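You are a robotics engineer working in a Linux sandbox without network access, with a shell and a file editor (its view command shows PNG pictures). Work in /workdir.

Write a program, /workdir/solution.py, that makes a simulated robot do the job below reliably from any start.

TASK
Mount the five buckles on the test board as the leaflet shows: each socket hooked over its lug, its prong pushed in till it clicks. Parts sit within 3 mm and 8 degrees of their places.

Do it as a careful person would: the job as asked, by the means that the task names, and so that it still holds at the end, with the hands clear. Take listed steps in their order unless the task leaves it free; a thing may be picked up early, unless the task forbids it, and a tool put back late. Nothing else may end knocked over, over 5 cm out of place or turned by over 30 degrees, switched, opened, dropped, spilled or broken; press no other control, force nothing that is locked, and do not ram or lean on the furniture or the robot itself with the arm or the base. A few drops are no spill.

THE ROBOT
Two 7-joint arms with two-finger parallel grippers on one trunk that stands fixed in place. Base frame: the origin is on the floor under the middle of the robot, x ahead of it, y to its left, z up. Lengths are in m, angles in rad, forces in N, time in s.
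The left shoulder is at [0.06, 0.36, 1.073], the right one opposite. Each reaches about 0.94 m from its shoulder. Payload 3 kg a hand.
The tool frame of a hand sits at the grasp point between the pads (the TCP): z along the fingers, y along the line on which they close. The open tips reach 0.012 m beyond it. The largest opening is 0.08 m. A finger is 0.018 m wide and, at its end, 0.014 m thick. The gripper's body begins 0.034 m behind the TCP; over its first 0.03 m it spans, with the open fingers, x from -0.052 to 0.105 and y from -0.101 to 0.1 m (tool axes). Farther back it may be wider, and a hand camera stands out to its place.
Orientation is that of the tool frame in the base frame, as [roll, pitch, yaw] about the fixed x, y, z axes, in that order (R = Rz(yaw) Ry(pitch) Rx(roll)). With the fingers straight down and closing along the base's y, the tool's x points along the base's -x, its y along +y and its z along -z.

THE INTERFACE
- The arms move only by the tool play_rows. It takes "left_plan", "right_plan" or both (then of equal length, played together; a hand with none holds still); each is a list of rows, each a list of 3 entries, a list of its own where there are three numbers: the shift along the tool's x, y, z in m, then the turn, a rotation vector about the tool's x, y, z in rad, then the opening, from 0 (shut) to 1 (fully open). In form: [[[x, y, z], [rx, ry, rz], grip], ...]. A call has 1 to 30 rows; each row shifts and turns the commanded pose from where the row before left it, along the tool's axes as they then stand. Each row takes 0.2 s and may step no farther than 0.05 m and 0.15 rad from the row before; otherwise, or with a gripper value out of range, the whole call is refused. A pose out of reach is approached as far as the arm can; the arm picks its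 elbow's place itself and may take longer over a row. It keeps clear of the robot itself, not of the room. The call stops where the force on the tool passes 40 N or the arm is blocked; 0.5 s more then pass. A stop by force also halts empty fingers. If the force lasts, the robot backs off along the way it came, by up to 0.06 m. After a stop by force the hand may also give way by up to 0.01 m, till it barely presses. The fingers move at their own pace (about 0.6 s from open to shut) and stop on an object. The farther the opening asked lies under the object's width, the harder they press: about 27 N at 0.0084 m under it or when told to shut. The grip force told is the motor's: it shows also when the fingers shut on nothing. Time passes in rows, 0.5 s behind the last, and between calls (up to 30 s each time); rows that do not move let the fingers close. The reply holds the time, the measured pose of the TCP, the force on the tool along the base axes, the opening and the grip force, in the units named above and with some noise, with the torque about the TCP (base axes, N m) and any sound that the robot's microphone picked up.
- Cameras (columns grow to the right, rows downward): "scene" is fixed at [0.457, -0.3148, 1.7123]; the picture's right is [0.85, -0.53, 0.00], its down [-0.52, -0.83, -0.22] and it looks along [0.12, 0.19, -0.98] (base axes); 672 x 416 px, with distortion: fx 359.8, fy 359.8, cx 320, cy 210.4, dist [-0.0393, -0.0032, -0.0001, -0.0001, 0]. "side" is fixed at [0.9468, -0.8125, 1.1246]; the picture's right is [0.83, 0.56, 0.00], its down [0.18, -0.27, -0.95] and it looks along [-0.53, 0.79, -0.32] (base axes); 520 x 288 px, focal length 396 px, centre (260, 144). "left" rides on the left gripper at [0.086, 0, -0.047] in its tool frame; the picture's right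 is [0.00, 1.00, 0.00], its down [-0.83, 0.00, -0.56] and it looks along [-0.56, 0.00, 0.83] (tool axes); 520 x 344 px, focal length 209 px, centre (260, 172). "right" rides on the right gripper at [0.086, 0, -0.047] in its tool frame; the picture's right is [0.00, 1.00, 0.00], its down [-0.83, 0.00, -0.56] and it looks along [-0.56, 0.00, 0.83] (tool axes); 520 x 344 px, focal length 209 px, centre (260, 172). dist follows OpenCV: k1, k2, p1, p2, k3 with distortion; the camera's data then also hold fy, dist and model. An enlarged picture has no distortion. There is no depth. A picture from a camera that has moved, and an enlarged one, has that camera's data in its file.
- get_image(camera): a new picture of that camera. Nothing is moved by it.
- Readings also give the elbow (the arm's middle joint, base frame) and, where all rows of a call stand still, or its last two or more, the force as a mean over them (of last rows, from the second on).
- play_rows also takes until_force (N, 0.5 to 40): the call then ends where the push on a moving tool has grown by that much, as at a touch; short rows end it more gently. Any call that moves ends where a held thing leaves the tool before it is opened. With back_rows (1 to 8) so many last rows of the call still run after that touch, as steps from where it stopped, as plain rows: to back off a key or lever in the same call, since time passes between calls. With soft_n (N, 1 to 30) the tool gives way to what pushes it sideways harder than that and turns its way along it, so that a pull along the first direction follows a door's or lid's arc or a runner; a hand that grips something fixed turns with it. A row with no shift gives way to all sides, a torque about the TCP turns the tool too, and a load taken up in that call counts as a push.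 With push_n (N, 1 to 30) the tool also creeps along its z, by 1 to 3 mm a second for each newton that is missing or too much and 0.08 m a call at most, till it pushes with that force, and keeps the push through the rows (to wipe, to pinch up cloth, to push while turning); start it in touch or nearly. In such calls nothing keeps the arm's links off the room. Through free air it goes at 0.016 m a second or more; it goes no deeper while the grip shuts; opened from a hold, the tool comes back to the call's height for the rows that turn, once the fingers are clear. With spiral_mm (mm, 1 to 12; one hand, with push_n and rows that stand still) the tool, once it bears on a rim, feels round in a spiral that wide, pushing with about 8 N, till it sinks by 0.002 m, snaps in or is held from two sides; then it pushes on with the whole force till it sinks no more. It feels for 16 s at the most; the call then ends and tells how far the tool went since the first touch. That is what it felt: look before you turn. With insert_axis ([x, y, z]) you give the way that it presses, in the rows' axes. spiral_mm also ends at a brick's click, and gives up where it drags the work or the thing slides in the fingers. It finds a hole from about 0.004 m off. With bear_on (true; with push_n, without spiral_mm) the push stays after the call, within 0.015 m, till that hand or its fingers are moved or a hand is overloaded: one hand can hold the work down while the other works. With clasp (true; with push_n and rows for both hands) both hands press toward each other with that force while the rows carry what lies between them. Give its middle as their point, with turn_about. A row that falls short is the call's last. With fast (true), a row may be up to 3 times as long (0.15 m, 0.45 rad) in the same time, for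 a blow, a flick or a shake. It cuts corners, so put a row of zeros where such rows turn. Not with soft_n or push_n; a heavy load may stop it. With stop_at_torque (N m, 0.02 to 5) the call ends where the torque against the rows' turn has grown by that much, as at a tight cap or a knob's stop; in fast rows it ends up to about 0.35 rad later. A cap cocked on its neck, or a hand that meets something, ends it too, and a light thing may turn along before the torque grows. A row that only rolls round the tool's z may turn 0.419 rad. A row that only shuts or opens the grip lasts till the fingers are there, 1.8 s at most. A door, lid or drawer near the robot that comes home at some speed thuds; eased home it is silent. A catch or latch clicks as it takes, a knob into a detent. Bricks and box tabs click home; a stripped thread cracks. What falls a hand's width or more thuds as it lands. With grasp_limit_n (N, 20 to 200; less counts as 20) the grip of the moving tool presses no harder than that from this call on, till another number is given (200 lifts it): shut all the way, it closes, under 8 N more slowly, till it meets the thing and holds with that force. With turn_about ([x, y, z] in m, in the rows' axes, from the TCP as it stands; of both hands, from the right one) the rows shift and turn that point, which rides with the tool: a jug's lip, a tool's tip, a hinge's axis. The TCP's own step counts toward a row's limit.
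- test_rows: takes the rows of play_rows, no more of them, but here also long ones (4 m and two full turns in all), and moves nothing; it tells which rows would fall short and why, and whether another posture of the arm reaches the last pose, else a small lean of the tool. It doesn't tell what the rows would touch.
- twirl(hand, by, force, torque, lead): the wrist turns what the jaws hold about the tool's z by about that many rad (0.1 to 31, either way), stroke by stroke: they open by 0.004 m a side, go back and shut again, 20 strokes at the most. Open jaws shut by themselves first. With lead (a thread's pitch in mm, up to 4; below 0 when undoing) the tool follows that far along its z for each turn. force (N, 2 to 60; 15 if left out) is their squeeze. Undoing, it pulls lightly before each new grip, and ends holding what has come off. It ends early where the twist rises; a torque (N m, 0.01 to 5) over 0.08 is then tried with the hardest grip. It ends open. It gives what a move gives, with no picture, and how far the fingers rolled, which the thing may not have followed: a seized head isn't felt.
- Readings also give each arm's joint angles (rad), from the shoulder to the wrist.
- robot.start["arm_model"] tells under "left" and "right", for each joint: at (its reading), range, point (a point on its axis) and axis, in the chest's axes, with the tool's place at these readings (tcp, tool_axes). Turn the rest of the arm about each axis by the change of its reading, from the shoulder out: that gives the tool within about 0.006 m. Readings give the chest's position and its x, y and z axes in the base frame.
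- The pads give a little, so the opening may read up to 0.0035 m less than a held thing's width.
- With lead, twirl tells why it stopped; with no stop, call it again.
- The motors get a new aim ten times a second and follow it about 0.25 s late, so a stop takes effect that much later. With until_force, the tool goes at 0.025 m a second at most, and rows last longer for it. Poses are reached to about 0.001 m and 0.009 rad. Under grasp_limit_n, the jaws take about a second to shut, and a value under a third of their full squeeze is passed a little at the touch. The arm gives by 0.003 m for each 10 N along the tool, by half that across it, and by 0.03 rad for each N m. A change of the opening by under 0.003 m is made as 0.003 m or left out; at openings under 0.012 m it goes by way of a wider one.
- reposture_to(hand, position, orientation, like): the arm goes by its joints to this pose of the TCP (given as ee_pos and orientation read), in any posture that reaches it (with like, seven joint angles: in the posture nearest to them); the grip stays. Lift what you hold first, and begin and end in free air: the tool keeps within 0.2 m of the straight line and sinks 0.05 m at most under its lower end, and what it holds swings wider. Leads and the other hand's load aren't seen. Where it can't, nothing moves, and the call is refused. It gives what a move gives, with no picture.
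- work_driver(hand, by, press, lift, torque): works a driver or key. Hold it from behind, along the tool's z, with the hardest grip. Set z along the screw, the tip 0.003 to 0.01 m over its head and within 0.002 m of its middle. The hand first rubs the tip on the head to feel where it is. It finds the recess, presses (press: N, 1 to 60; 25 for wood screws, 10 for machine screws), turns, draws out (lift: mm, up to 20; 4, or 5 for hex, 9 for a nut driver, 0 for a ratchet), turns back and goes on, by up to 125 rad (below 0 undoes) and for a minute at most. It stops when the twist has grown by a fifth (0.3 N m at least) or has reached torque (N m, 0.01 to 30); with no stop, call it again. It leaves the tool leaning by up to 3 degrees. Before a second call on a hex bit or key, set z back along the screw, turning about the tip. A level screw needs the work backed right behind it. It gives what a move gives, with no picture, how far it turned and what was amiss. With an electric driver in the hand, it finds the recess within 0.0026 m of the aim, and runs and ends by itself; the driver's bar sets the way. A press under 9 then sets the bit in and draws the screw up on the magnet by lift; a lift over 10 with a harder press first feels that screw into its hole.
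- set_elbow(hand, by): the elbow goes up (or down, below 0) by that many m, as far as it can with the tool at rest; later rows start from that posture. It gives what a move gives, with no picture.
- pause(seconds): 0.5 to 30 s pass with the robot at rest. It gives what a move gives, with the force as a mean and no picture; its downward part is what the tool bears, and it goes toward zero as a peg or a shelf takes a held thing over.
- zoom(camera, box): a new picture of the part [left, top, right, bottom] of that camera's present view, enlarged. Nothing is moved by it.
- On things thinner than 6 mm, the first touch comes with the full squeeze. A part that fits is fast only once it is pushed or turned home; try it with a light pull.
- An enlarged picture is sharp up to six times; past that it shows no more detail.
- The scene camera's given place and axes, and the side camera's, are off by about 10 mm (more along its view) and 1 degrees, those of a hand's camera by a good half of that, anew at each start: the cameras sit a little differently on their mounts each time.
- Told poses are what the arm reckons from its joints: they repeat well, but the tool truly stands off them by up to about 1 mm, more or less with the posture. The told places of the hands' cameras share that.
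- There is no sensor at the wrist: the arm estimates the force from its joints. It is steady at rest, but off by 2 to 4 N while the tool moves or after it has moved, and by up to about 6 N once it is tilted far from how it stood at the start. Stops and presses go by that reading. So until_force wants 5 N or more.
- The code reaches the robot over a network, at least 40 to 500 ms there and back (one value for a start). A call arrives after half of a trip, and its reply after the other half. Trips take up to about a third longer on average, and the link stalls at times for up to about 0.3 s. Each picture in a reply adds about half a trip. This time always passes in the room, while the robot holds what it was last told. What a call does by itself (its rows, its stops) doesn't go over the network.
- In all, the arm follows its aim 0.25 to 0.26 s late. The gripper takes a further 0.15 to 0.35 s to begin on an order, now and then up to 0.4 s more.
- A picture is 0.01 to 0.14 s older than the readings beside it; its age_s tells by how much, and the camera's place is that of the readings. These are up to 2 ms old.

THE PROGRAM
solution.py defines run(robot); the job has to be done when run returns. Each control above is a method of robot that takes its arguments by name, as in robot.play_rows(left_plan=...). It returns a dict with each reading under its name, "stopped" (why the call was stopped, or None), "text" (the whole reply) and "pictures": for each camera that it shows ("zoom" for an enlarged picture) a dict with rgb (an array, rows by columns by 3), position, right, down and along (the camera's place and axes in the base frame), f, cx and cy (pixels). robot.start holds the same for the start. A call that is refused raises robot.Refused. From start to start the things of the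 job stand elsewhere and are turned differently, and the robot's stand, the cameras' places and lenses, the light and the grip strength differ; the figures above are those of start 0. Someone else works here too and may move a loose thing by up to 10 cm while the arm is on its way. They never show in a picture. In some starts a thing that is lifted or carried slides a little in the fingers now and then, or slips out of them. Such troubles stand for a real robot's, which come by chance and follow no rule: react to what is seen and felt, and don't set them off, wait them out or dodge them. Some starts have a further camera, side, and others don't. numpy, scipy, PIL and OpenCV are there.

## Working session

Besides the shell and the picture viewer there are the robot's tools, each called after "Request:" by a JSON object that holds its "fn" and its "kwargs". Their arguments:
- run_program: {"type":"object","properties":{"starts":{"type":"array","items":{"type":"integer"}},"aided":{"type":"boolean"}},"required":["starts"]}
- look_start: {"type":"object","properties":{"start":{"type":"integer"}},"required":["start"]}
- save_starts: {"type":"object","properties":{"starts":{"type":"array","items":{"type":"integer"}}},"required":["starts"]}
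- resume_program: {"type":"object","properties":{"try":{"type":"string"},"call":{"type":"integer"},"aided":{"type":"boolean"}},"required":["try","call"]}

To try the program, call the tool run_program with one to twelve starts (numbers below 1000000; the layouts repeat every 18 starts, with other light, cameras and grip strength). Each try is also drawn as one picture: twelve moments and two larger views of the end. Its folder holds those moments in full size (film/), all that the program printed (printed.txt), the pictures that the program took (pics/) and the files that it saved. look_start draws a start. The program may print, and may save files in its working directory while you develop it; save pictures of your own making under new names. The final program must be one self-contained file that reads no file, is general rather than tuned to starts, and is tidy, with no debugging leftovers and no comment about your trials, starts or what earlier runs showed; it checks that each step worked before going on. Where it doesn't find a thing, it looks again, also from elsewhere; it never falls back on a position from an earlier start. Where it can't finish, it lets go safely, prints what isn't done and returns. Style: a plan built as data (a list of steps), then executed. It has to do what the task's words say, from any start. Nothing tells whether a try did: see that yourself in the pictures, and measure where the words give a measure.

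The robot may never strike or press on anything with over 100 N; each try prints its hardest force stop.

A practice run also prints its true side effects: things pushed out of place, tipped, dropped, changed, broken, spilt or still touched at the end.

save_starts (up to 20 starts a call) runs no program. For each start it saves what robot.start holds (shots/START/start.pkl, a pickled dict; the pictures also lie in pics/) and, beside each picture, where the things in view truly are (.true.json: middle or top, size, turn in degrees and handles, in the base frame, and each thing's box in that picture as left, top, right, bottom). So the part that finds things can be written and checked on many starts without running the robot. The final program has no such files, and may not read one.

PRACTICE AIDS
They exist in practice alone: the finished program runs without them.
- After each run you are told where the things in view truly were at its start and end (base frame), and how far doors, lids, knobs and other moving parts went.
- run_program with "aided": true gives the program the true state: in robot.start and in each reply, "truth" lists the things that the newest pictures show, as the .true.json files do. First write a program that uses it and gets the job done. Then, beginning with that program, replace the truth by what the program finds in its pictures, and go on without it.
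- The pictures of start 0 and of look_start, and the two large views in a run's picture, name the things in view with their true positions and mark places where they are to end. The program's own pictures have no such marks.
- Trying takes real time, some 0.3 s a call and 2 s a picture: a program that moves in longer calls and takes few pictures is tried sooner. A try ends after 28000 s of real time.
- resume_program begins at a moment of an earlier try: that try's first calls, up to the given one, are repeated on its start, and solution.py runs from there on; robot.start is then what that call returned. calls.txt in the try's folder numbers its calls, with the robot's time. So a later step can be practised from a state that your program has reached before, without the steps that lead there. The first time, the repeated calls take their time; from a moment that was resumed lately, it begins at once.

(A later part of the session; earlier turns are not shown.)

```bash
cd /workdir && cat src/f_bench.py
```

```text
# ---------------------------------------------------------------------------
# The bench: where things are, and how the arms get about among them
# ---------------------------------------------------------------------------

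RECOGNISED, CONFIRMED = 0.62, 0.5
OVER_ALL, ROOM_FOR_TWO = 0.30, 0.42
CAUTION = 5 * MM

# Round the board's middle: how far back and how high a camera goes, with the hand's heading and lean in degrees.
CALIBRATION_LOOKS = [(0.11, 0.24, 0, 0), (0.1, 0.22, 55, -20), (0.06, 0.23, 0, -25), (0.1, 0.22, -55, -20),
                     (0.19, 0.18, 0, 15)]
# Where a camera goes in the board's frame, again with heading and lean.
SURVEY_LOOKS = [((x, y, 0.385), 0, -18) for x, y in
                ((0, -0.2), (-0.22, -0.2), (-0.28, 0.04), (0, 0), (0.28, 0.02), (0.28, -0.22))]
SECOND_LOOKS = [((x, y, 0.385), 20, -5) for x, y in
                ((0.35, -0.12), (0.14, -0.12), (0.14, 0.05), (-0.14, 0.05), (-0.14, -0.12))]


class Bench:
    def __init__(self, robot):
        self.robot = robot
        self.arms = [Arm(robot, side) for side in ("left", "right")]
        self.arm = None
        self.board = self.clutter = None
        self.places = {}
        self.surveyed = False
        self.askew, self.latched, self.passed = set(), set(), set()
        self.mishaps = Counter()

    # What is where

    def is_at(self, part, place, shift, turn):
        """Whether a part is known to lie near a pose on the board."""
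        if part not in self.places:
            return False
        distance, angle = apart(self.places[part], self.board @ place)
        return distance < shift and angle < turn

    def hooked(self, colour):
        return self.is_at(SOCKETS[colour], SOCKETS[colour].seat, 3 * MM, 8 * DEG)

    def mounted(self, part):
        return self.hooked(part.colour) and (part.kind == "socket" or part.colour in self.latched)

    def corners(self, part):
        return carried(self.places[part], part.shape.corners)

    def over_board(self, points):
        return (abs(carried(inverse(self.board), points)[..., :2]) < np.multiply(BOARD_HALF, MM)).all()

    def clearance(self, points, ignored=None):
        """The least level distance from these points to anything that is as high as they are."""
        heights = points[:, 2] - self.board[2, 3]
        if heights.min() < TABLE_Z + 1 * MM:
            return -1.0
        least = self.clutter.clearance(points) - CAUTION
        points = points[heights < (LUG_HEIGHT + 2) * MM]
        if not len(points):
            return least
        boxes = [(pose, part.shape.corners) for part, pose in self.places.items() if part is not ignored]
        for pose, corners in boxes + [(self.board, corners) for corners in (BOARD_PLATE, *LUGS)]:
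            low, high = corners.min(0), corners.max(0)
            local = (points - pose[:3, 3]) @ pose[:3, :3]
            local = local[local[:, 2] < high[2] + 1.5 * MM, :2]
            gaps = np.maximum(np.maximum(low[:2] - local, local - high[:2]), 0)
            least = min(least, np.hypot(*gaps.T).min(initial=1.0))
        return least

    # Getting about

    def home(self, arm):
        return tool_at(arm.shoulder + [0.32, 0, 0.08], -90 * DEG)

    def crew(self):
        """The arm nearer to the board, and the other one too if it can work there past the first one's home."""
        near, far = sorted(self.arms, key=lambda arm: np.linalg.norm(arm.shoulder - self.board[:3, 3]))
        return [near, far] if np.linalg.norm((self.home(near) - self.board)[:2, 3]) > ROOM_FOR_TWO else [near]

    def lifted(self, tool, height):
        """A tool pose, raised if need be to this height over the board."""
        return raised(tool, max(0.0, self.board[2, 3] + height - tool[2, 3]))

    def park(self):
        if self.arm:
            arm, self.arm = self.arm, None
            arm.travel([self.lifted(arm.pose, OVER_ALL), self.home(arm)])

    def use(self, arm):
        """Bring this arm to work and the other out of its way."""
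        if arm is not self.arm:
            self.park()
            self.arm = arm
        if not arm.calibrated:
            self.calibrate()
        return arm

    def routes(self, start, goal):
        """Ways from one tool pose to another, the low and straight ones first."""
        def in_front(tool, line):
            return rigid(min(0.0, line - carried(inverse(self.board), tool[:3, 3])[1]) * self.board[:3, 1]) @ tool

        lowest = max(start[2, 3], goal[2, 3]) - self.board[2, 3]
        for height in [lowest] + [height for height in (0.08, 0.12, 0.17, 0.23, OVER_ALL) if height > lowest]:
            first, last = self.lifted(start, height), self.lifted(goal, height)
            for line in (np.inf, 0.0, -0.08):
                yield [first, in_front(first, line), in_front(last, line), last, goal]

    def go(self, goal, load=np.zeros((0, 3))):
        """Take the working hand, with a load at these points of its frame, to a pose in free air."""
        arm = self.arm
        points = np.vstack([hand_points(arm.jaws), load])

        def passable(tool):
            at_an_end = any(np.linalg.norm((tool - end)[:2, 3]) + 0.1 * apart(tool, end)[1] < 20 * MM
                            for end in (arm.pose, goal))
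            return arm.slack(tool) > 0 and (at_an_end or self.clearance(carried(tool, points)) > 4 * MM)

        for stations in self.routes(arm.pose, goal):
            if all(passable(tool) for tool in arm.path(stations)):
                return arm.travel(stations)
        raise Trouble(f"there is no clear way for the {arm.side} hand")

    def look_from(self, eye, heading, lean, over=OVER_ALL):
        """A picture from a place that is given in the board's frame and reached at the height `over`."""
        arm = self.arm
        goal = arm.viewpoint(carried(self.board, eye), yaw_of(self.board) + heading * DEG, lean * DEG)
        arm.travel([self.lifted(arm.pose, over), self.lifted(goal, over), goal])
        arm.unwind()
        arm.settle()
        return arm.look()

    # Finding things

    def first_pictures(self):
        """Pictures that may show the board: those at hand, then new ones from other places."""
        yield from self.robot.start["pictures"].values()
        height, width = np.shape(self.robot.start["pictures"]["scene"]["rgb"])[:2]
        for left, top in itertools.product((1, 0, 2), repeat=2):
            box = [left * width // 4, top * height // 4, (left + 2) * width // 4, (top + 2) * height // 4]
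            yield self.robot.zoom(camera="scene", box=box)["pictures"]["zoom"]
        for arm in self.arms:
            for swing in (0, 35 * DEG, -35 * DEG):
                place = arm.shoulder + [0.42 * np.cos(swing), 0.42 * np.sin(swing), 0.03]
                arm.travel([tool_at(place, swing - 90 * DEG, -10 * DEG)])
                yield self.robot.get_image(camera=arm.side)["pictures"][arm.side]
            arm.travel([self.home(arm)])

    def find_board(self):
        """Clear the view, find the board, and set the nearer arm to work on it."""
        self.arm = None
        for arm in self.arms:
            home = self.home(arm)
            arm.travel([raised(arm.pose, max(0.0, home[2, 3] - arm.pose[2, 3])), home])
        for picture in self.first_pictures():
            if marks := find_marks(View(picture)):
                self.board = marks[0]
                for arm in self.arms:
                    arm.travel([self.home(arm)])
                self.use(self.crew()[0])
                return
        raise Trouble("the board is nowhere to be seen")

    def calibrate(self):
        """Learn from the board how the working hand's camera sits on its mount."""
        arm = self.arm
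        easy = wrapped(arm.easy_heading(self.board[:3, 3]) - yaw_of(self.board)) / DEG
        views = []
        for back, height, heading, lean in CALIBRATION_LOOKS:
            heading += easy - np.clip(easy, -70, 70)
            eye = carried(level((0, -0.01, 0), heading * DEG), (0, -back, height))
            views.append(self.look_from(eye, heading, lean, over=0.13 if views else OVER_ALL))
        for view, part in itertools.product(views, self.places):
            view.hide(self.corners(part))
        board, fix, support = calibrate(views) or (None, None, 0)
        if support < RECOGNISED:
            raise Trouble(f"the {arm.side} camera does not make out the board")
        if any(other.calibrated for other in self.arms):
            arm.frame = self.board @ inverse(board)
        else:
            self.board = board
        arm.fix, arm.calibrated = fix, True

    def check_board(self, view):
        """Follow the board if a picture shows that it has been moved."""
        marks = find_marks(view)
        if marks and np.linalg.norm((marks[0] - self.board)[:2, 3]) > 3 * MM:
            guess = level([*marks[0][:2, 3], self.board[2, 3]], yaw_of(marks[0]))
            before, now = (fit(BOARD, [view], pose, [5 * MM, 5 * MM, 0], [0, 0, 2 * DEG], 6 * MM)
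                           for pose in (self.board, guess))
            found = max(before, now, key=lambda option: option.support)
            if found.support > CONFIRMED and apart(found.pose, self.board)[0] > 2.5 * MM:
                self.places = {part: found.pose @ inverse(self.board) @ pose
                               for part, pose in self.places.items() if self.mounted(part)}
                self.board = found.pose

    def close_up(self, corners, margin, subjects=()):
        """An enlarged picture in which the mounted parts, but for the subjects, are left out."""
        view = self.arm.look(corners, margin)
        for part in self.places:
            if self.mounted(part) and part not in subjects:
                view.hide(self.corners(part))
        return view

    def recognise(self, view):
        """Look closer at each patch that has the colour of a missing part; gives those that match it poorly."""
        doubtful = []
        for colour in STRAP:
            rest = copy.deepcopy(view)
            for part in {SOCKETS[colour], PRONGS[colour]} & set(self.places):
                rest.hide(self.corners(part))
            for spot in colour_spots(rest, self.board, colour):
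                missing = [part for part in PARTS if part.colour == colour and part not in self.places]
                if missing:
                    close = self.close_up([spot], 0.75 * PRONGS[colour].size[0] + 12 * MM)
                    fits = {part: fit_anyhow(part.shape, close, spot) for part in missing}
                    part = max(fits, key=lambda part: fits[part].support)
                    if fits[part].support > RECOGNISED:
                        self.places[part] = fits[part].pose
                    else:
                        doubtful.append((part, fits[part]))
        return doubtful

    def survey(self):
        """Look the table over afresh: the board, the loose parts and whatever is in the way."""
        if not any(arm.calibrated for arm in self.arms):
            self.find_board()
        self.use(self.crew()[0])
        self.places = {part: pose for part, pose in self.places.items() if self.mounted(part)}
        self.arm.jaws = FULL_OPENING
        views, doubtful = [], []
        for look in SURVEY_LOOKS + SECOND_LOOKS:
            if look in SECOND_LOOKS and len(self.places) == len(PARTS):
                break
            views.append(self.look_from(*look))
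            if len(views) == 1:
                self.check_board(views[0])
            doubtful += self.recognise(views[-1])
        # A poor match on ground that used to be free is taken for a part that has fallen askew.
        for part, found in sorted(doubtful, key=lambda sighting: -sighting[1].support):
            middle = carried(found.pose, [part.shape.middle])
            if part not in self.places and self.clutter and self.clutter.clearance(middle) > 0:
                self.places[part] = found.pose
                self.askew.add(part)
        kit = [self.corners(part) for part in self.places] + [carried(self.board, BOARD_PLATE)]
        self.clutter = Clutter(self.board, views, kit)
        self.surveyed = True

    def confirm(self, part):
        """Measure a part from close by; gives whether it lay just where it was thought to."""
        before = self.places[part]
        view = self.close_up(self.corners(part), 12 * MM, [part])
        found = fit_lying(part.shape, view, before, 12 * MM, 15 * DEG)
        if found.support < RECOGNISED:
            del self.places[part]
            raise Trouble(f"the {part.name} is not where it was")
        self.places[part] = found.pose
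        distance, angle = apart(before, found.pose)
        return distance < 2.5 * MM and angle < 3 * DEG
```

```bash
cd /workdir && cat src/g_plan.py
```

```text
# ---------------------------------------------------------------------------
# Choosing how to take a part, or how to slide it to where it can be taken
# ---------------------------------------------------------------------------

# `hold` is the tool's pose in the part's frame. With a `goal`, shut fingertips slide the part there.
Approach = namedtuple("Approach", "arm hold jaws goal")

TIP_GAP = 2.5 * MM
LOOK_BACK = 75 * MM
CARRY_HEIGHT = 32 * MM

# Headings and leans of the hand in degrees. Mounting needs the jaws on a part's sides and the camera behind it.
MOUNTING_GRIPS = [(0, lean) for lean in (0, 10, 18)]
ALL_GRIPS = list(itertools.product((0, 90, -90, 180), (0, 10, 18, -12, -25)))
PRESSES = list(itertools.product(range(-180, 180, 15), (0, 18, -20, -35)))


def grip_hold(part, heading, lean):
    """The hold that sets the pads low on a part's sides or, if the heading is crosswise, on its ends."""
    spot = part.waist if abs(np.cos(heading)) > 0.5 else part.shape.middle[1]
    height = TIP_GAP + FINGER_END * np.cos(lean) + FINGER_HALF_WIDTH * abs(np.sin(lean))
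    return level((0, spot, 0), heading) @ tool_at((0, -9 * MM * np.sin(lean), height), 0, lean)


def press_hold(part, heading, lean):
    """The hold that sets the lowest edge of the shut fingertips on a part's back."""
    edge = shifted(np.sign(lean) * FINGER_HALF_WIDTH, 0, FINGER_END)
    return tool_at((0, part.back, part.shape.top * MM), heading, lean) @ inverse(edge)


def span(part, hold):
    """How wide a part is between the jaws."""
    return abs(hold[:3, 1]) @ part.size


def way_in(tool):
    """The pose from which a hand looks at its work, the pose just over it, and the pose at it."""
    return tool @ shifted(z=-LOOK_BACK), raised(tool, 18 * MM), tool


def room_for(bench, part, tools, jaws):
    return min(bench.clearance(carried(tool, hand_points(jaws)), part) for tool in tools)


def choose_grip(bench, part, pose, mounting, spare=0.0):
    """The best way to take a part from this pose to its seat, or else to its lane; or None."""
    needed = 1.5 * MM * (1 + bench.mishaps[part] % 3) + spare
    goal = bench.board @ (part.seat if mounting else part.lane)
    options = []
    for (rank, arm), (heading, lean) in itertools.product(enumerate(bench.crew()), MOUNTING_GRIPS if mounting else ALL_GRIPS):
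        hold = grip_hold(part, heading * DEG, lean * DEG)
        taking, leaving = way_in(pose @ hold), way_in(goal @ hold)
        if all(arm.can_reach(tool, 3 * MM + spare) for tool in taking) and \
                all(arm.can_reach(tool, 10 * MM) for tool in leaving):
            strain = max(0.0, 1 - min(arm.slack(tool) for tool in taking + leaving) / (30 * MM))
            swing = abs(arm.twist(taking[0]) - arm.twist(arm.pose)) / np.pi
            cost = abs(lean) / 18 + 5 * bool(heading) + 4 * strain + 4 * rank + swing
            options.append((cost, arm, hold, taking if mounting else taking + leaving))
    for _, arm, hold, tools in sorted(options, key=lambda option: option[0]):
        for play in (9 * MM, 5 * MM):
            if all(room_for(bench, part, [tool], span(part, hold) + play) > needed for tool in tools):
                return Approach(arm, hold, span(part, hold) + play, None)
    return None


def slides_freely(bench, part, poses):
    """Whether a part can slide through these poses without meeting anything or leaving its ground."""
    low, high = part.shape.corners.min(0), part.shape.corners.max(0)
    body = box_points((low[0], high[0]), (low[1], high[1]), (5 * MM, 5 * MM), 4 * MM)[::2]
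    at_end = carried(poses[-1], part.shape.corners)
    if poses[0][2, 3] > bench.board[2, 3] + TABLE_Z / 2:
        supported = bench.over_board(at_end)
    else:
        supported = bench.clutter.inside_edge(at_end) > 8 * MM
    at_first = bench.clearance(carried(poses[0], body), part)
    return supported and all(
        bench.clearance(carried(pose, body), part) > min(4 * MM, at_first + 0.5 * MM * (count - 1))
        for count, pose in enumerate(poses) if count)


def choose_slide(bench, part, pose):
    """The shortest straight slide after which a part can be taken; or None."""
    presses = []
    for (rank, arm), (heading, lean) in itertools.product(enumerate(bench.crew()), PRESSES):
        hold = press_hold(part, heading * DEG, lean * DEG)
        tools = way_in(pose @ hold)
        if all(arm.can_reach(tool, 5 * MM) for tool in tools):
            room = room_for(bench, part, tools, 0.0)
            if room > 2 * MM:
                cost = abs(lean) / 30 + abs(heading) / 180 + 4 * rank
                presses.append((cost - 2 * min(room, arm.slack(tools[-1]), 20 * MM) / (20 * MM), arm, hold))
    presses.sort(key=lambda press: press[0])
    for distance, bearing in itertools.product((12, 24, 36, 50, 70, 95, 125, 160, 200), range(0, 360, 15)):
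        goal = rigid(distance * MM * np.array([np.cos(bearing * DEG), np.sin(bearing * DEG), 0])) @ pose
        poses = [pose] + between(pose, goal, 6 * MM, 1)
        if not (presses and slides_freely(bench, part, poses) and choose_grip(bench, part, goal, False, 5 * MM)):
            continue
        for _, arm, hold in presses:
            tools = [stage @ hold for stage in poses[::-2]] + [way_in(goal @ hold)[0]]
            if all(arm.can_reach(tool, 5 * MM) for tool in tools) and room_for(bench, part, tools, 0.0) > 2 * MM:
                return Approach(arm, hold, 0.0, goal)
    return None


def choose_stroke(bench, part):
    """The arm and the poses with which fingertips push a part that lies askew towards free ground; or None.

    They pass just over the board and all that lies flat, so they meet only what sticks up.
    """
    pose = bench.places[part]
    middle, radius = carried(pose, part.shape.middle * [1, 1, 0]), np.hypot(*part.size[:2]) / 2
    landings = []
    for way in (np.array([np.cos(bearing), np.sin(bearing), 0]) for bearing in np.arange(0, 360, 15) * DEG):
        spots = middle + np.outer([1.0, 1.5, 2.0], radius * way)
        on_board = bench.over_board(middle) and bench.over_board(spots + 0.5 * radius * way)
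        spots[:, 2] = bench.board[2, 3] + (0 if on_board else TABLE_Z) + 5 * MM
        room = [min(bench.clearance(spot[None], part), bench.clutter.inside_edge(spot[None]) - 15 * MM)
                for spot in spots]
        if bench.clutter.inside_edge(spots) > radius:
            landings.append((np.minimum(room, 1.5 * radius).sum(), way))
    landings.sort(key=lambda landing: -landing[0])
    for _, way in landings[3 * (bench.mishaps[part] % 3):]:
        for arm, height, heading in itertools.product(bench.crew(), (15, 18), (0, 45, -45, 90, -90, 135, -135)):
            tool = tool_at(middle + [0, 0, height * MM + FINGER_END], yaw_of(bench.board) + heading * DEG)
            start, end = (rigid(shift * way) @ tool for shift in (-radius - 22 * MM, 0.5 * radius))
            tools = [raised(start, 40 * MM), start] + between(start, end, 10 * MM, 1)
            if all(arm.can_reach(tool, 5 * MM) for tool in tools) and room_for(bench, part, tools, 0.0) > 2 * MM:
                return arm, start, end
    return None
```

```bash
cd /workdir && cat src/h_steps.py; cat x/debug.py x/drops.py x/common.py
```

```text
# ---------------------------------------------------------------------------
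# The steps
# ---------------------------------------------------------------------------

TOUCH, JAM, HARDEST_PUSH = 6, 11, 31
LUG_TRIALS = MM * np.array([(0, 0), (0, 1.7), (0, -1.7), (1.7, 0), (-1.7, 0), (0, 3.2), (0, -3.2)])


def draw_back(bench, part, pose):
    """Lift the hand off a part that should now lie in a pose, and see how it lies."""
    arm = bench.arm
    bench.places[part] = pose
    look = way_in(arm.pose)[0]
    arm.move(raised(arm.pose, 22 * MM), 6 * MM)
    arm.travel([look])
    bench.confirm(part)


def slide(bench, part, approach):
    """Press lightly on a part with the shut fingertips and slide it to its goal."""
    arm, pose = approach.arm, bench.places[part]
    _, over, tool = way_in(pose @ approach.hold)
    arm.travel([over])
    arm.lower(raised(tool, 5 * MM), 4 * MM, JAM)
    if arm.stopped or abs(arm.lower(raised(tool, -5 * MM), 1 * MM, TOUCH) - 5 * MM) > 4 * MM:
        raise Trouble(f"the fingertips did not find the {part.name}")
    start = arm.pose
    pressed = raised(start, -2 * MM)
    arm.follow([pressed] + between(pressed, approach.goal @ inverse(pose) @ pressed, 4 * MM, 1), until_force=2 * JAM)
    draw_back(bench, part, shifted(*(arm.pose - start)[:2, 3]) @ pose)


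def brush(bench, part):
    """Push a part off whatever it leans on, so that it falls flat."""
    bench.askew.discard(part)
    stroke = choose_stroke(bench, part)
    if not stroke:
        raise Trouble("there is no room to brush it")
    arm, start, end = stroke
    bench.use(arm).jaws = 0.0
    bench.go(raised(start, 40 * MM))
    arm.settle()
    if arm.lower(start, 3 * MM, TOUCH + 2) < 6 * MM:
        arm.move(end, 4 * MM, until_force=JAM)
    arm.move(raised(arm.pose, 40 * MM), 6 * MM)
    bench.surveyed = False


def grip(bench, part, mounting):
    """Shut the jaws on a part, after sliding it clear if need be; gives its pose in the tool's frame."""
    for _ in range(8):
        pose = bench.places[part]
        approach = choose_grip(bench, part, pose, mounting)
        if not approach and not mounting:
            approach = choose_slide(bench, part, pose)
        if not approach:
            raise Trouble(f"the {part.name} cannot be got at")
        arm = bench.use(approach.arm)
        arm.jaws = approach.jaws
        bench.go(way_in(pose @ approach.hold)[0])
        if room_for(bench, part, [arm.pose], arm.jaws) > 25 * MM:
            arm.unwind()
        arm.settle()
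        if not bench.confirm(part):
            continue
        if approach.goal is not None:
            slide(bench, part, approach)
            continue
        _, over, tool = way_in(bench.places[part] @ approach.hold)
        arm.travel([over])
        if arm.lower(tool, 3 * MM, TOUCH + 2) > 2.5 * MM:
            raise Trouble(f"something is in the way of the fingers at the {part.name}")
        arm.set_jaws(0.0)
        shortfall = span(part, approach.hold) - arm.opening
        if not -1.5 * MM < shortfall < 9 * MM:
            raise Trouble(f"the jaws missed the {part.name}")
        # Taken by its ends, a prong is shoved forward till a pad meets its middle tine.
        return inverse(arm.pose) @ bench.places[part] @ shifted(y=abs(approach.hold[1, 1]) * shortfall / 2)
    raise Trouble(f"the {part.name} does not stay where it can be taken")


def carry(bench, part, held, pose):
    """Lift a gripped part and bring it over a pose on the board."""
    arm = bench.arm
    bench.places.pop(part, None)
    goal = raised(pose @ inverse(held), CARRY_HEIGHT)
    arm.move(raised(arm.pose, goal[2, 3] - arm.pose[2, 3]), 10 * MM)
    if arm.stopped:
        raise Trouble(f"the {part.name} did not come up")
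    bench.go(goal, carried(held, part.shape.corners))


def in_hand(bench, part, held):
    """Where a part sits in the jaws now, given where it sat before."""
    arm = bench.arm
    arm.settle()
    if arm.opening < part.size[0] / 2:
        raise Trouble(f"the {part.name} has slipped out of the jaws")
    view = arm.look(carried(arm.pose @ held, part.shape.corners), 8 * MM)
    found = fit_held(part.shape, view, arm.pose, held)
    return inverse(arm.pose) @ found.pose if found.support > CONFIRMED else held


def can_level(bench, held, pose):
    """Whether the hand can set a part down level in a pose, given how it holds it."""
    tool = pose @ inverse(held)
    return bench.arm.can_reach(tool) and bench.clearance(carried(tool, HAND_BODY)) > -CAUTION


def release(bench, part, pose):
    bench.arm.set_jaws(bench.arm.opening + 9 * MM)
    draw_back(bench, part, pose)


def set_down(bench, part, held):
    """Carry a gripped part to its lane and lay it down there."""
    arm, lane = bench.arm, bench.board @ part.lane
    carry(bench, part, held, lane)
    seen = in_hand(bench, part, held)
    tool = lane @ inverse(seen if can_level(bench, seen, lane) else held)
    arm.travel([raised(tool, CARRY_HEIGHT)])
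    arm.lower(raised(tool, 6 * MM), 3 * MM, TOUCH)
    if not arm.stopped:
        arm.lower(raised(tool, -2 * MM), 1 * MM, TOUCH)
    release(bench, part, lane)


def lay(bench, part):
    """Take a part whichever way it can be taken and lay it square in its lane."""
    set_down(bench, part, grip(bench, part, mounting=False))


def hook(bench, socket):
    """Lower a socket's slot over its lug, feeling round for it if need be."""
    seat = bench.board @ socket.seat
    held = seen = grip(bench, socket, mounting=True)
    arm = bench.arm
    carry(bench, socket, held, seat)
    for trial in LUG_TRIALS:
        seen = in_hand(bench, socket, seen)
        if not can_level(bench, seen, seat):
            break
        tool = seat @ shifted(*trial) @ inverse(seen)
        arm.move(raised(tool, CARRY_HEIGHT), 4 * MM)
        arm.move(raised(tool, (LUG_HEIGHT + 4) * MM), 3 * MM)
        arm.settle()
        down = raised(tool, -1 * MM)
        left = arm.lower(down, 1 * MM, TOUCH + 2)
        if 3.5 * MM < left < (LUG_HEIGHT - 1) * MM:
            left = arm.lower(raised(arm.pose, -left), 1 * MM, JAM)
        if left < 4 * MM:
            release(bench, socket, seat)
            return
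        arm.move(raised(arm.pose, CARRY_HEIGHT - left), 4 * MM)
    set_down(bench, socket, held)


def press_home(arm, ahead):
    """Push harder, a little at a time, till the latch is heard, then take the push off again."""
    at_rest = arm.force - (arm.force @ ahead) * ahead
    for _ in range(12):
        if arm.clicked() or -arm.force @ ahead > HARDEST_PUSH:
            break
        aside = arm.force - (arm.force @ ahead) * ahead - at_rest
        arm.follow([rigid(1.5 * MM * ahead + 0.1 * MM * aside) @ arm.pose])
    for _ in range(4):
        if -arm.force @ ahead < 3:
            break
        arm.move(rigid(0.25 * MM * (arm.force - at_rest)) @ arm.pose, 3 * MM)


def holds_a_pull(arm, ahead):
    arm.move(rigid(-8 * MM * ahead) @ arm.pose, 1 * MM, until_force=TOUCH)
    return bool(arm.stopped)


def push(bench, prong):
    """Bring a prong, just clear of the board, into its socket and press till it clicks."""
    held = grip(bench, prong, mounting=True)
    arm = bench.arm
    mouth = level(bench.places[SOCKETS[prong.colour]][:3, 3], yaw_of(bench.board))
    ahead = mouth[:3, 1]

    def depth():
        return ((arm.pose @ held)[:3, 3] - mouth[:3, 3]) @ ahead

    def tool(at_depth):
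        return mouth @ shifted(0, at_depth, 0.5 * MM) @ inverse(held)

    arm.heard = ""
    arm.move(tool(min(depth() + 2 * MM, 0.0)), 2 * MM, until_force=JAM)
    while (before := depth()) < -4 * MM:
        arm.move(tool(0.0), 2.5 * MM, until_force=JAM)
        if depth() < min(before + 2 * MM, -4 * MM):
            arm.move(tool(prong.lane[1, 3] - prong.seat[1, 3]), 3 * MM)
            raise Trouble(f"the {prong.name} catches on its socket")
    press_home(arm, ahead)
    if not (arm.clicked() or holds_a_pull(arm, ahead)):
        raise Trouble(f"the {prong.name} did not click")
    arm.set_jaws(arm.opening + 9 * MM)
    arm.move(raised(arm.pose, 22 * MM), 6 * MM)
    bench.places[prong] = mouth
    bench.latched.add(prong.colour)
    inspect(bench, prong)


def inspect(bench, prong):
    """See that a buckle is shut and on its lug."""
    colour, seat = prong.colour, bench.board @ prong.seat
    parts, shape = (SOCKETS[colour], prong), buckle_shape(colour)
    bench.go(way_in(seat @ tool_at((0, 5 * MM, 20 * MM), 0, 10 * DEG))[0])
    found = fit_lying(shape, bench.close_up(carried(seat, shape.corners), 6 * MM, parts), seat, 5 * MM, 8 * DEG)
    bench.places.update(dict.fromkeys(parts, found.pose))
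    if found.support < CONFIRMED or not bench.hooked(colour):
        bench.latched.discard(colour)
        for part in parts:
            del bench.places[part]
        raise Trouble(f"the {colour} buckle is not as it should be")


def sign_off(bench, prong):
    inspect(bench, prong)
    bench.passed.add(prong.colour)


def let_go(bench):
    """Set down whatever the working hand still holds, and lift the hand clear."""
    arm = bench.arm
    if not arm or not arm.calibrated:
        return
    arm.settle()
    if arm.jaws == 0 and arm.opening > 5 * MM:
        arm.lower(raised(arm.pose, bench.board[2, 3] + TABLE_Z + FINGER_END - arm.pose[2, 3]), 2 * MM, TOUCH)
        arm.set_jaws(arm.opening + 9 * MM)
    arm.move(bench.lifted(arm.pose, 0.08), 8 * MM)


# ---------------------------------------------------------------------------
# The plan
# ---------------------------------------------------------------------------

Step = namedtuple("Step", "task part action done")

LEAFLET_ORDER = ("green", "yellow", "red", "black", "blue")
ROUNDS, TRIES = 2, 10


def lies_flat(bench, part):
    return bench.mounted(part) or part not in bench.askew


def is_handy(bench, socket):
    """Whether a socket can go straight to its lug, or is there already."""
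    return bench.mounted(socket) or (
        socket in bench.places and choose_grip(bench, socket, bench.places[socket], mounting=True) is not None)


def is_lined_up(bench, prong):
    """Whether a prong lies in line with its socket, before it or in it."""
    stages = [prong.lane] + between(prong.lane, prong.seat, 3 * MM, 1)
    return any(bench.is_at(prong, stage, 6 * MM, 12 * DEG) for stage in stages)


def has_passed(bench, prong):
    return prong.colour in bench.passed


PLAN = [
    *(step for colour in LEAFLET_ORDER for step in (
        Step("get it to lie flat", SOCKETS[colour], brush, lies_flat),
        Step("lay it where the jaws have room", SOCKETS[colour], lay, is_handy),
        Step("hook it over its lug", SOCKETS[colour], hook, Bench.mounted))),
    *(step for colour in LEAFLET_ORDER for step in (
        Step("get it to lie flat", PRONGS[colour], brush, lies_flat),
        Step("lay it before its socket", PRONGS[colour], lay, is_lined_up),
        Step("push it in till it clicks", PRONGS[colour], push, Bench.mounted))),
    *(Step("see that its buckle still holds", PRONGS[colour], sign_off, has_passed) for colour in STRAP)]


def next_step(bench, tries):
    """The first step that is still to do, leaving out a buckle for which a step has run out of tries."""
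    given_up = set()
    for step in PLAN:
        if step.part.colour not in given_up and not step.done(bench, step.part):
            if tries[step] < TRIES:
                return step
            given_up.add(step.part.colour)
    return None


def perform(bench, step):
    """Do a step, unless a fresh look at the table shows that another is due."""
    if bench.surveyed and step.part in bench.places:
        step.action(bench, step.part)
    else:
        bench.survey()
        if step.part not in bench.places:
            raise Trouble("it is nowhere to be seen")


def attempt(bench, label, action, *arguments):
    """Run an action and tell whether it got through."""
    try:
        action(bench, *arguments)
        return True
    except (Trouble, bench.robot.Refused) as trouble:
        print(f"{label}: {trouble}")
        return False


def recover(bench, part):
    """After a mishap, let go and trust nothing; a part that keeps giving trouble may be lying askew."""
    bench.mishaps[part] += 1
    if bench.mishaps[part] % 2 == 0:
        bench.askew.add(part)
    bench.surveyed = False
    attempt(bench, "letting go", let_go)


def run(robot):
    bench = Bench(robot)
    for _ in range(ROUNDS):
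        tries = Counter()
        while step := next_step(bench, tries):
            tries[step] += 1
            if not attempt(bench, f"{step.part.name}, {step.task}", perform, step):
                recover(bench, step.part)
    attempt(bench, "withdrawing", Bench.park)
    for step in PLAN:
        if not step.done(bench, step.part):
            print(f"Not done: {step.part.name}, {step.task}.")
import pickle,time,traceback
np.set_printoptions(precision=3,suppress=True,linewidth=200)
def show(T): return np.r_[T[:3,3]*1e3,turn_of(T)/DEG].round(1).tolist()
_D=dict(n=0,t=0,bench=None,calls=0); _log=open('log.txt','w')
def L(*a): print('%6.1f #%d'%(_D['t'],_D['calls']),*a,file=_log,flush=True)
def dump(view,items,tag,zoom=1):
    im=cv2.resize((255*(view.rgb.clip(0,255)/255)**.75).astype(np.uint8),None,fx=zoom,fy=zoom,interpolation=cv2.INTER_CUBIC)
    for k,(shape,pose) in enumerate(items):
        q=view.project(carried(pose,shape.points)); ok=view.shows(q)&shape.visible_from(carried(inverse(pose),view.camera[:3,3]))
        for p in q[ok]: cv2.circle(im,tuple(np.round((p+.5)*zoom-.5).astype(int).tolist()),0,[(0,255,255),(255,0,255),(255,255,255)][k%3],-1)
    _D['n']+=1; cv2.putText(im,'%d %s'%(_D['n'],tag),(5,20),0,.6,(255,255,0),2)
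    cv2.imwrite('ov_%03d.jpg'%_D['n'],im[...,::-1]); return _D['n']
def inb(p): return show(inverse(_D['bench'].board)@p)
def name_of(shape): return next((p.name for p in PARTS if p.shape is shape),'buckle')
def wrap(owner,name,after=None,before=None):
    f=owner[name] if isinstance(owner,dict) else getattr(owner,name)
    def g(*a,**k):
        if before: before(*a,**k)
        t=time.time(); r=f(*a,**k); _D['dt']=time.time()-t
        if after: after(r,*a,**k)
        return r
    if isinstance(owner,dict): owner[name]=g
    else: setattr(owner,name,g)
G=globals(); _keep=[]
def keep(tag,view,shape,guess,r): 
    d=dict(view.__dict__); d['rgb']=d['rgb'].astype(np.uint8); _keep.append((tag,d,name_of(shape),guess,r.pose,r.support,_D['n']))
def _read(r,arm,reply):
    _D['t']=reply.get('time',0); arm.q=np.array(reply[arm.side+'_joint angles']); arm.elb=np.array(reply[arm.side+'_elbow'])
    if reply.get('heard'): L('   HEARD',reply['heard'])
    if reply.get('stopped') and 'as much as was asked' not in reply['stopped']: L('   STOP',reply['stopped'][:200])
wrap(Arm,'read',_read)
wrap(Bench,'__init__',lambda r,b,robot:_D.update(bench=b))
wrap(Bench,'calibrate',lambda r,b:L('cal',b.arm.side,show(b.board),'fix',show(b.arm.fix),'frame',show(b.arm.frame)))
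wrap(G,'calibrate',lambda r,v:L('cal support',r and round(float(r[2]),2)))
_in=[0]
def _any(r,shape,view,spot): _in[0]=0; L('  anyhow',name_of(shape),inb(r.pose),'%.2f'%r.support,'ov',dump(view,[(shape,r.pose)],name_of(shape)+' %.2f'%r.support)); keep('any',view,shape,spot,r)
wrap(G,'fit_anyhow',_any,lambda *a:_in.__setitem__(0,1))
def _ly(r,shape,view,guess,*a):
    if not _in[0]: L('  lying',name_of(shape),'moved',show(inverse(guess)@r.pose),'at',inb(r.pose),'%.2f'%r.support,'ov',dump(view,[(shape,r.pose)],name_of(shape)+' %.2f'%r.support)); keep('lying',view,shape,guess,r)
wrap(G,'fit_lying',_ly)
def _h(r,shape,view,tool,held): L('  held',name_of(shape),show(inverse(tool@held)@r.pose),'%.2f'%r.support,'ov',dump(view,[(shape,r.pose)],'held %.2f'%r.support)); keep('held',view,shape,(tool,held),r)
wrap(G,'fit_held',_h)
def _cl(r,c,board,views,kit):
    _D['maps']=_D.get('maps',0)+1
    pickle.dump(dict(board=board,views=[dict(v.__dict__,rgb=v.rgb.astype(np.uint8)) for v in views],kit=kit,places={p.name:q for p,q in _D['bench'].places.items()}),open('map%d.pkl'%_D['maps'],'wb'))
wrap(Clutter,'__init__',_cl)
wrap(Bench,'survey',lambda r,b:L('survey missing',[p.name for p in PARTS if p not in b.places]),lambda b:L('SURVEY'))
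def _ap(tag):
    def f(r,bench,part,pose,mounting=None,spare=0):
        if not spare and not _D.get('quiet'): L(' ',tag,part.name,r and (r.arm.side,'hold',show(r.hold@inverse(tool_at((0,0,0)))),'jaws %.0f'%(r.jaws*1e3),'slack %.0f'%(r.arm.slack(pose@r.hold)*1e3),r.goal is not None and show(inverse(pose)@r.goal)),'%.1fs'%_D['dt'])
    return f
wrap(G,'choose_grip',_ap('GRIP')); wrap(G,'choose_slide',_ap('SLIDE'))
wrap(Arm,'lower',lambda r,arm,t,step,force:L('   lower left %.1f'%(r*1e3),'off',((arm.pose-t)[:2,3]@_D['bench'].board[:2,:2]*1e3).round(1),'F',arm.force,bool(arm.stopped)))
wrap(Arm,'set_jaws',lambda r,arm,o:L('   jaws %.1f -> %.1f'%(o*1e3,arm.opening*1e3)))
def _fo(r,arm,poses,**k):
    if _D.get('press'): L('   press',inb(arm.pose)[:3],(arm.force@_D['bench'].board[:3,:3]).round(1))
wrap(Arm,'follow',_fo)
wrap(G,'press_home',lambda *a:_D.update(press=0),lambda arm,*a:(_D.update(press=1),_fo(0,arm,0)))
def _tr(arm,st):
    if _D['bench'] is not None and _D['bench'].clutter is not None and len(st)==5: L('   route',arm.side,[tuple(np.round(inb(s)[:3]).astype(int).tolist()) for s in st[:4]])
def swivel(arm):
    w=carried(arm.told,(0,0,-WRIST_BACK))-arm.shoulder; n=np.cross([0,0,1],w); n/=np.linalg.norm(n); return (arm.elb-arm.shoulder)@n
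def _tr2(r,arm,st): L('      Q',arm.side[0],arm.q,'elbow',arm.elb,'aside %.3f'%swivel(arm),'twist %.0f'%(arm.twist(arm.pose)/DEG),'slack %.3f'%arm.slack(arm.pose),'err %.1f %.1f'%(apart(arm.pose,st[-1])[0]*1e3,apart(arm.pose,st[-1])[1]/DEG))
_travel=Arm.travel
def _travel2(arm,st):
    _tr(arm,st)
    try: _travel(arm,st)
    finally: _tr2(0,arm,st)
Arm.travel=_travel2
_unw=Arm.unwind
def _unw2(arm):
    q=arm.q.copy(); p=arm.pose; _unw(arm)
    if abs(q[2])>ELBOW_DRIFT: L('      UNWIND',q,'->',arm.q,'moved %.1f'%(apart(p,arm.pose)[0]*1e3))
Arm.unwind=_unw2
_ns=next_step
def next_step(b,t):
    _D['quiet']=1; s=_ns(b,t); _D['quiet']=0; L('STEP',s and (s.part.name,s.task,t[s])); return s
_print=print
def print(*a,**k):
    if 'file' not in k: L('PRINT',*a)
    _print(*a,**k)
class Counting:
    def __init__(s,r): s.r=r
    def __getattr__(s,n):
        v=getattr(s.r,n)
        if n in('start','Refused'): return v
        def f(**k):
            _D['calls']+=1; r=v(**k)
            if _D.get('gf') is None and max(r.get('right_gripper_force',0),r.get('left_gripper_force',0))>5: _D['gf']=1; L('gripforce',r.get('right_gripper_force'),r.get('left_gripper_force'))
            return r
        return f
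_run=run
def run(robot):
    try: _run(Counting(robot))
    except Exception: L(traceback.format_exc()); raise
    finally: pickle.dump(_keep,open('fits.pkl','wb'))
_carry=carry; _dropped=set(); _rng=np.random.default_rng(int(time.time()*1e3)%100000)
def carry(bench,part,held,pose):
    if part in _dropped or _rng.random()<0.3: 
        _dropped.add(part); return _carry(bench,part,held,pose)
    _dropped.add(part); arm=bench.arm
    bench.places.pop(part,None)
    goal=raised(pose@inverse(held),CARRY_HEIGHT)
    arm.move(raised(arm.pose,goal[2,3]-arm.pose[2,3]),10*MM)
    poses=between(arm.pose,goal,3*MM,.02)
    mids=np.array([carried(p@held,part.shape.middle) for p in poses]); loc=carried(inverse(bench.board),mids)
    edge=np.max(abs(loc[:,:2])-np.multiply(BOARD_HALF,MM),1)
    low=mids.copy(); others=[carried(q,p.shape.middle) for p,q in bench.places.items()]+[carried(bench.board,c.mean(0)) for c in LUGS]
    near=np.array([min(np.linalg.norm((m-o)[:2]) for o in others) for m in mids])
    kind='thing' if near.min()<.03 and _rng.random()<.6 else 'edge'
    c=np.flatnonzero(near<.03) if kind=='thing' else np.flatnonzero((edge>-.002)&(edge<.02))
    k=_rng.choice(c) if len(c) else len(poses)//2
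    arm.travel([poses[k]]); arm.set_jaws(arm.opening+12*MM)
    L('DROP',part.name,kind,(loc[k]*1e3).round()); arm.move(raised(arm.pose,.05),10*MM)
    dump(arm.look(),[],'dropped '+part.name)
    raise Trouble('dropped on purpose')
def _st(r,bench,part): L('  STROKE',part.name,r and (inb(r[1])[:3],inb(r[2])[:3]),'at',inb(bench.places[part]))
wrap(G,'choose_stroke',_st)
import pickle
np.set_printoptions(precision=3,suppress=True,linewidth=200)
def show(T): return np.r_[T[:3,3]*1e3,turn_of(T)/DEG].round(2)
_n=[0]
def dump(view,items,tag,zoom=1.5):
    im=cv2.resize((255*(view.rgb.clip(0,255)/255)**.75).astype(np.uint8),None,fx=zoom,fy=zoom,interpolation=cv2.INTER_CUBIC)
    for k,(shape,pose) in enumerate(items):
        q=view.project(carried(pose,shape.points)); ok=view.shows(q)&shape.visible_from(carried(inverse(pose),view.camera[:3,3]))
        for p in q[ok]: cv2.circle(im,tuple(np.round((p+.5)*zoom-.5).astype(int).tolist()),1,[(0,255,255),(255,0,255),(255,255,255)][k%3],-1)
    cv2.putText(im,tag,(5,20),0,.6,(255,255,0),2)
    _n[0]+=1; cv2.imwrite('ov_%03d.jpg'%_n[0],im[...,::-1])
def truth_part(T,part):
    for t in T:
        if t['name']=='buckle '+part.kind and abs(t['size'][0]-part.width)<.0015: return t
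def truth_pose(T,part,z):
    t=truth_part(T,part); return level([*t['centre'][:2],z],t['yaw']*DEG)@shifted(0,-part.shape.middle[1])
def quick_cal(arm,board):
    yaw=yaw_of(board); views=[]
    for h,lean,d,sl in((0,0,.24,25),(40,-20,.22,25),(-40,-20,.22,25),(0,15,.24,45),(0,-25,.22,10)):
        arm.move(arm.viewpoint(carried(board,(0,-.01,0)),yaw+h*DEG,d,sl*DEG,lean*DEG)); arm.rest()
        views.append(arm.look())
    board,arm.fix,sup=calibrate(views); print('cal',show(board),show(arm.fix),sup)
    return board
def resumed(robot):
    if not robot.start.get('pictures') or 'right' not in robot.start['pictures']:
        st=dict(robot.pause(seconds=.5)); st['pictures']={c:robot.get_image(camera=c)['pictures'][c] for c in('left','right')}
        st['arm_model']={'left':{'point':[[0.06, 0.36, 0.0]],'axis':[[0,0,-1]]},'right':{'point':[[0.06, -0.36, 0.0]],'axis':[[0,0,1]]}}; st.setdefault('chest position',[0,0,1.0729])
        robot.start=st
def up(p,z): return shifted(z=z)@p
def rep(arm,tag,ref):
    print('  ',tag,'rel',show(inverse(ref)@arm.pose@inverse(tool_at((0,0,0)))),'F',carried(inverse(level((0,0,0),yaw_of(ref))),arm.force).round(1),'open',arm.opening,'stop',(arm.stopped or '')[:70])
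```

```bash
cd /workdir && grep -n -E "DROP|STROKE|PRINT|SURVEY|survey missing|STOP" runs/032_start6/log.txt | cut -c1-220 | head -120
```

```text
2:   0.0 #0 SURVEY
35:  59.5 #47 survey missing []
47:  76.1 #56 DROP green socket edge [-169.   66.   38.]
48:  77.9 #58 PRINT green socket, hook it over its lug: dropped on purpose
50:  79.9 #60 SURVEY
73: 111.2 #89 survey missing []
131: 207.7 #151 DROP red socket edge [-166.  -60.   37.]
132: 209.3 #153 PRINT red socket, hook it over its lug: dropped on purpose
134: 211.2 #155 SURVEY
152: 239.4 #181 survey missing []
178: 284.1 #208 DROP black socket thing [-25.  15.  39.]
179: 285.9 #210 PRINT black socket, hook it over its lug: dropped on purpose
181: 287.8 #212 SURVEY
197: 315.5 #237 survey missing []
207: 330.6 #245    STOP stopped in row 12 (right hand): the held thing left the tool; the commanded pose is now the measured one
209: 330.6 #245 PRINT black socket, hook it over its lug: the right arm was stopped on its way
211: 333.2 #247 SURVEY
254: 388.3 #309 survey missing []
256: 388.3 #309   STROKE black socket ([149.0, 58.0, 31.0], [85.7, 21.2, 31.0]) at [96.2, 5.9, -0.0, 0.0, 0.0, -10.3]
261: 406.5 #314 SURVEY
277: 434.2 #339 survey missing []
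345: 537.1 #411 DROP green prong edge [ 92. -91.  38.]
346: 538.9 #413 PRINT green prong, lay it before its socket: dropped on purpose
348: 541.0 #415 SURVEY
371: 586.5 #459 survey missing []
373: 586.5 #459   STROKE green prong ([47.9, -104.4, 12.0], [113.5, -104.2, 12.0]) at [99.5, -104.9, -16.0, 0.0, 0.0, 36.0]
378: 602.3 #464 SURVEY
391: 629.5 #488 survey missing []
479: 740.1 #570 DROP red prong edge [-29. -82.  37.]
480: 741.9 #572 PRINT red prong, lay it before its socket: dropped on purpose
482: 743.8 #574 SURVEY
492: 768.0 #595 survey missing []
543: 835.1 #642 DROP black prong edge [168. -40.  38.]
544: 836.9 #644 PRINT black prong, lay it before its socket: dropped on purpose
546: 838.9 #646 SURVEY
584: 891.6 #705 survey missing []
586: 891.6 #705   STROKE black prong ([158.5, 31.0, 15.0], [226.1, 70.3, 15.0]) at [210.3, 55.2, -16.0, 0.0, -0.0, 4.4]
591: 910.5 #710 SURVEY
627: 964.1 #767 survey missing []
629: 964.1 #767   STROKE black prong ([224.8, 2.8, 12.0], [204.3, 78.3, 12.0]) at [209.7, 54.5, -16.0, 0.0, 0.0, 4.7]
634: 982.8 #772 SURVEY
672:1036.1 #831 survey missing []
674:1036.1 #831   STROKE black prong ([158.6, 30.9, 15.0], [226.2, 70.2, 15.0]) at [210.4, 55.1, -16.0, 0.0, -0.0, 4.4]
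679:1054.8 #836 SURVEY
715:1108.6 #893 survey missing []
717:1108.6 #893   STROKE black prong ([225.0, 2.8, 12.0], [204.5, 78.3, 12.0]) at [209.9, 54.5, -16.0, 0.0, 0.0, 4.8]
722:1126.8 #898 SURVEY
758:1179.8 #955 survey missing []
760:1179.8 #955   STROKE black prong ([224.9, 2.7, 12.0], [204.4, 78.2, 12.0]) at [209.8, 54.4, -16.0, 0.0, 0.0, 4.8]
765:1198.3 #960 SURVEY
799:1251.0 #1015 survey missing []
801:1251.0 #1015   STROKE black prong ([224.8, 3.0, 12.0], [204.3, 78.4, 12.0]) at [209.7, 54.6, -16.0, 0.0, 0.0, 4.8]
806:1269.5 #1020 SURVEY
842:1323.0 #1077 survey missing []
844:1323.0 #1077   STROKE black prong ([224.6, 2.7, 12.0], [204.1, 78.2, 12.0]) at [209.5, 54.4, -16.0, 0.0, 0.0, 4.7]
849:1341.4 #1082 SURVEY
887:1394.5 #1141 survey missing []
889:1394.5 #1141   STROKE black prong ([161.6, 28.9, 15.0], [229.2, 68.2, 15.0]) at [213.4, 53.1, -16.0, 0.0, -0.0, 4.5]
894:1413.2 #1146 SURVEY
930:1466.6 #1203 survey missing []
932:1466.6 #1203   STROKE black prong ([158.1, 29.8, 15.0], [225.7, 69.1, 15.0]) at [210.0, 54.0, -16.0, 0.0, -0.0, 4.4]
937:1484.4 #1208 SURVEY
971:1537.0 #1263 survey missing []
973:1537.0 #1263   STROKE black prong ([225.0, 2.7, 12.0], [204.5, 78.2, 12.0]) at [209.9, 54.4, -16.0, 0.0, 0.0, 4.8]
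978:1555.2 #1268 SURVEY
1014:1608.4 #1325 survey missing []
1018:1608.4 #1325 PRINT blue prong, lay it before its socket: the blue prong cannot be got at
1020:1612.3 #1327 SURVEY
1057:1665.1 #1385 survey missing []
1061:1665.1 #1385 PRINT blue prong, lay it before its socket: the blue prong cannot be got at
1063:1668.5 #1387 SURVEY
1101:1720.0 #1446 survey missing []
1103:1720.0 #1446   STROKE blue prong ([224.6, 3.9, 12.0], [205.9, 72.8, 12.0]) at [210.5, 53.8, -16.0, -0.0, -0.0, 4.6]
1108:1738.3 #1451 SURVEY
1145:1792.0 #1509 survey missing []
1149:1792.0 #1509 PRINT blue prong, lay it before its socket: the blue prong cannot be got at
1151:1795.3 #1511 SURVEY
1187:1845.6 #1568 survey missing []
1191:1845.6 #1568 PRINT blue prong, lay it before its socket: the blue prong cannot be got at
1193:1849.6 #1570 SURVEY
1229:1898.7 #1627 survey missing []
1231:1898.7 #1627   STROKE blue prong ([163.0, 29.6, 15.0], [224.7, 65.5, 15.0]) at [210.7, 54.1, -16.0, -0.0, -0.0, 4.6]
1236:1916.5 #1632 SURVEY
1277:1970.1 #1694 survey missing []
1292:1979.3 #1700   STROKE black prong ([225.4, 3.4, 12.0], [204.9, 78.9, 12.0]) at [210.2, 55.1, -16.0, 0.0, -0.0, 4.3]
1297:1993.8 #1705 SURVEY
1333:2046.6 #1762 survey missing []
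1335:2046.6 #1762   STROKE black prong ([158.0, 30.3, 15.0], [225.6, 69.6, 15.0]) at [209.9, 54.5, -16.0, 0.0, 0.0, 4.7]
1340:2064.3 #1767 SURVEY
1376:2116.0 #1824 survey missing []
1378:2116.0 #1824   STROKE black prong ([224.8, 2.7, 12.0], [204.3, 78.2, 12.0]) at [209.7, 54.4, -16.0, 0.0, 0.0, 4.7]
1383:2135.3 #1829 SURVEY
1417:2187.3 #1884 survey missing []
1419:2187.3 #1884   STROKE black prong ([158.0, 30.2, 15.0], [225.6, 69.5, 15.0]) at [209.9, 54.4, -16.0, 0.0, 0.0, 4.8]
1424:2205.2 #1889 SURVEY
1459:2257.8 #1945 survey missing []
1461:2257.8 #1945   STROKE black prong ([224.9, 2.7, 12.0], [204.4, 78.2, 12.0]) at [209.8, 54.4, -16.0, 0.0, 0.0, 4.7]
1466:2276.5 #1950 SURVEY
1504:2331.8 #2009 survey missing []
1506:2331.8 #2009   STROKE black prong ([162.2, 31.1, 15.0], [229.8, 70.4, 15.0]) at [214.0, 55.3, -16.0, 0.0, -0.0, 4.6]
1511:2349.9 #2014 SURVEY
1545:2402.2 #2069 survey missing []
1547:2402.2 #2069   STROKE black prong ([224.8, 3.1, 12.0], [204.3, 78.6, 12.0]) at [209.7, 54.8, -16.0, 0.0, 0.0, 4.7]
1552:2420.4 #2074 SURVEY
1589:2474.6 #2132 survey missing []
1591:2474.6 #2132   STROKE black prong ([162.1, 30.6, 15.0], [229.7, 69.9, 15.0]) at [213.9, 54.7, -16.0, 0.0, 0.0, 4.6]
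1596:2492.4 #2137 SURVEY
1634:2546.5 #2196 survey missing []
1636:2546.5 #2196   STROKE black prong ([224.7, 2.9, 12.0], [204.2, 78.3, 12.0]) at [209.6, 54.6, -16.0, 0.0, 0.0, 4.7]
1641:2565.3 #2201 SURVEY
1675:2620.4 #2256 survey missing []
1677:2620.4 #2256   STROKE black prong ([224.9, 2.6, 12.0], [204.5, 78.1, 12.0]) at [209.9, 54.3, -16.0, 0.0, 0.0, 4.8]
1682:2638.7 #2261 SURVEY
1719:2695.5 #2319 survey missing []
1723:2695.5 #2319 PRINT blue prong, lay it before its socket: the blue prong cannot be got at
1725:2699.1 #2321 SURVEY
1760:2751.6 #2377 survey missing []
1764:2751.6 #2377 PRINT blue prong, lay it before its socket: the blue prong cannot be got at
1766:2755.3 #2379 SURVEY
1803:2809.9 #2437 survey missing []
```

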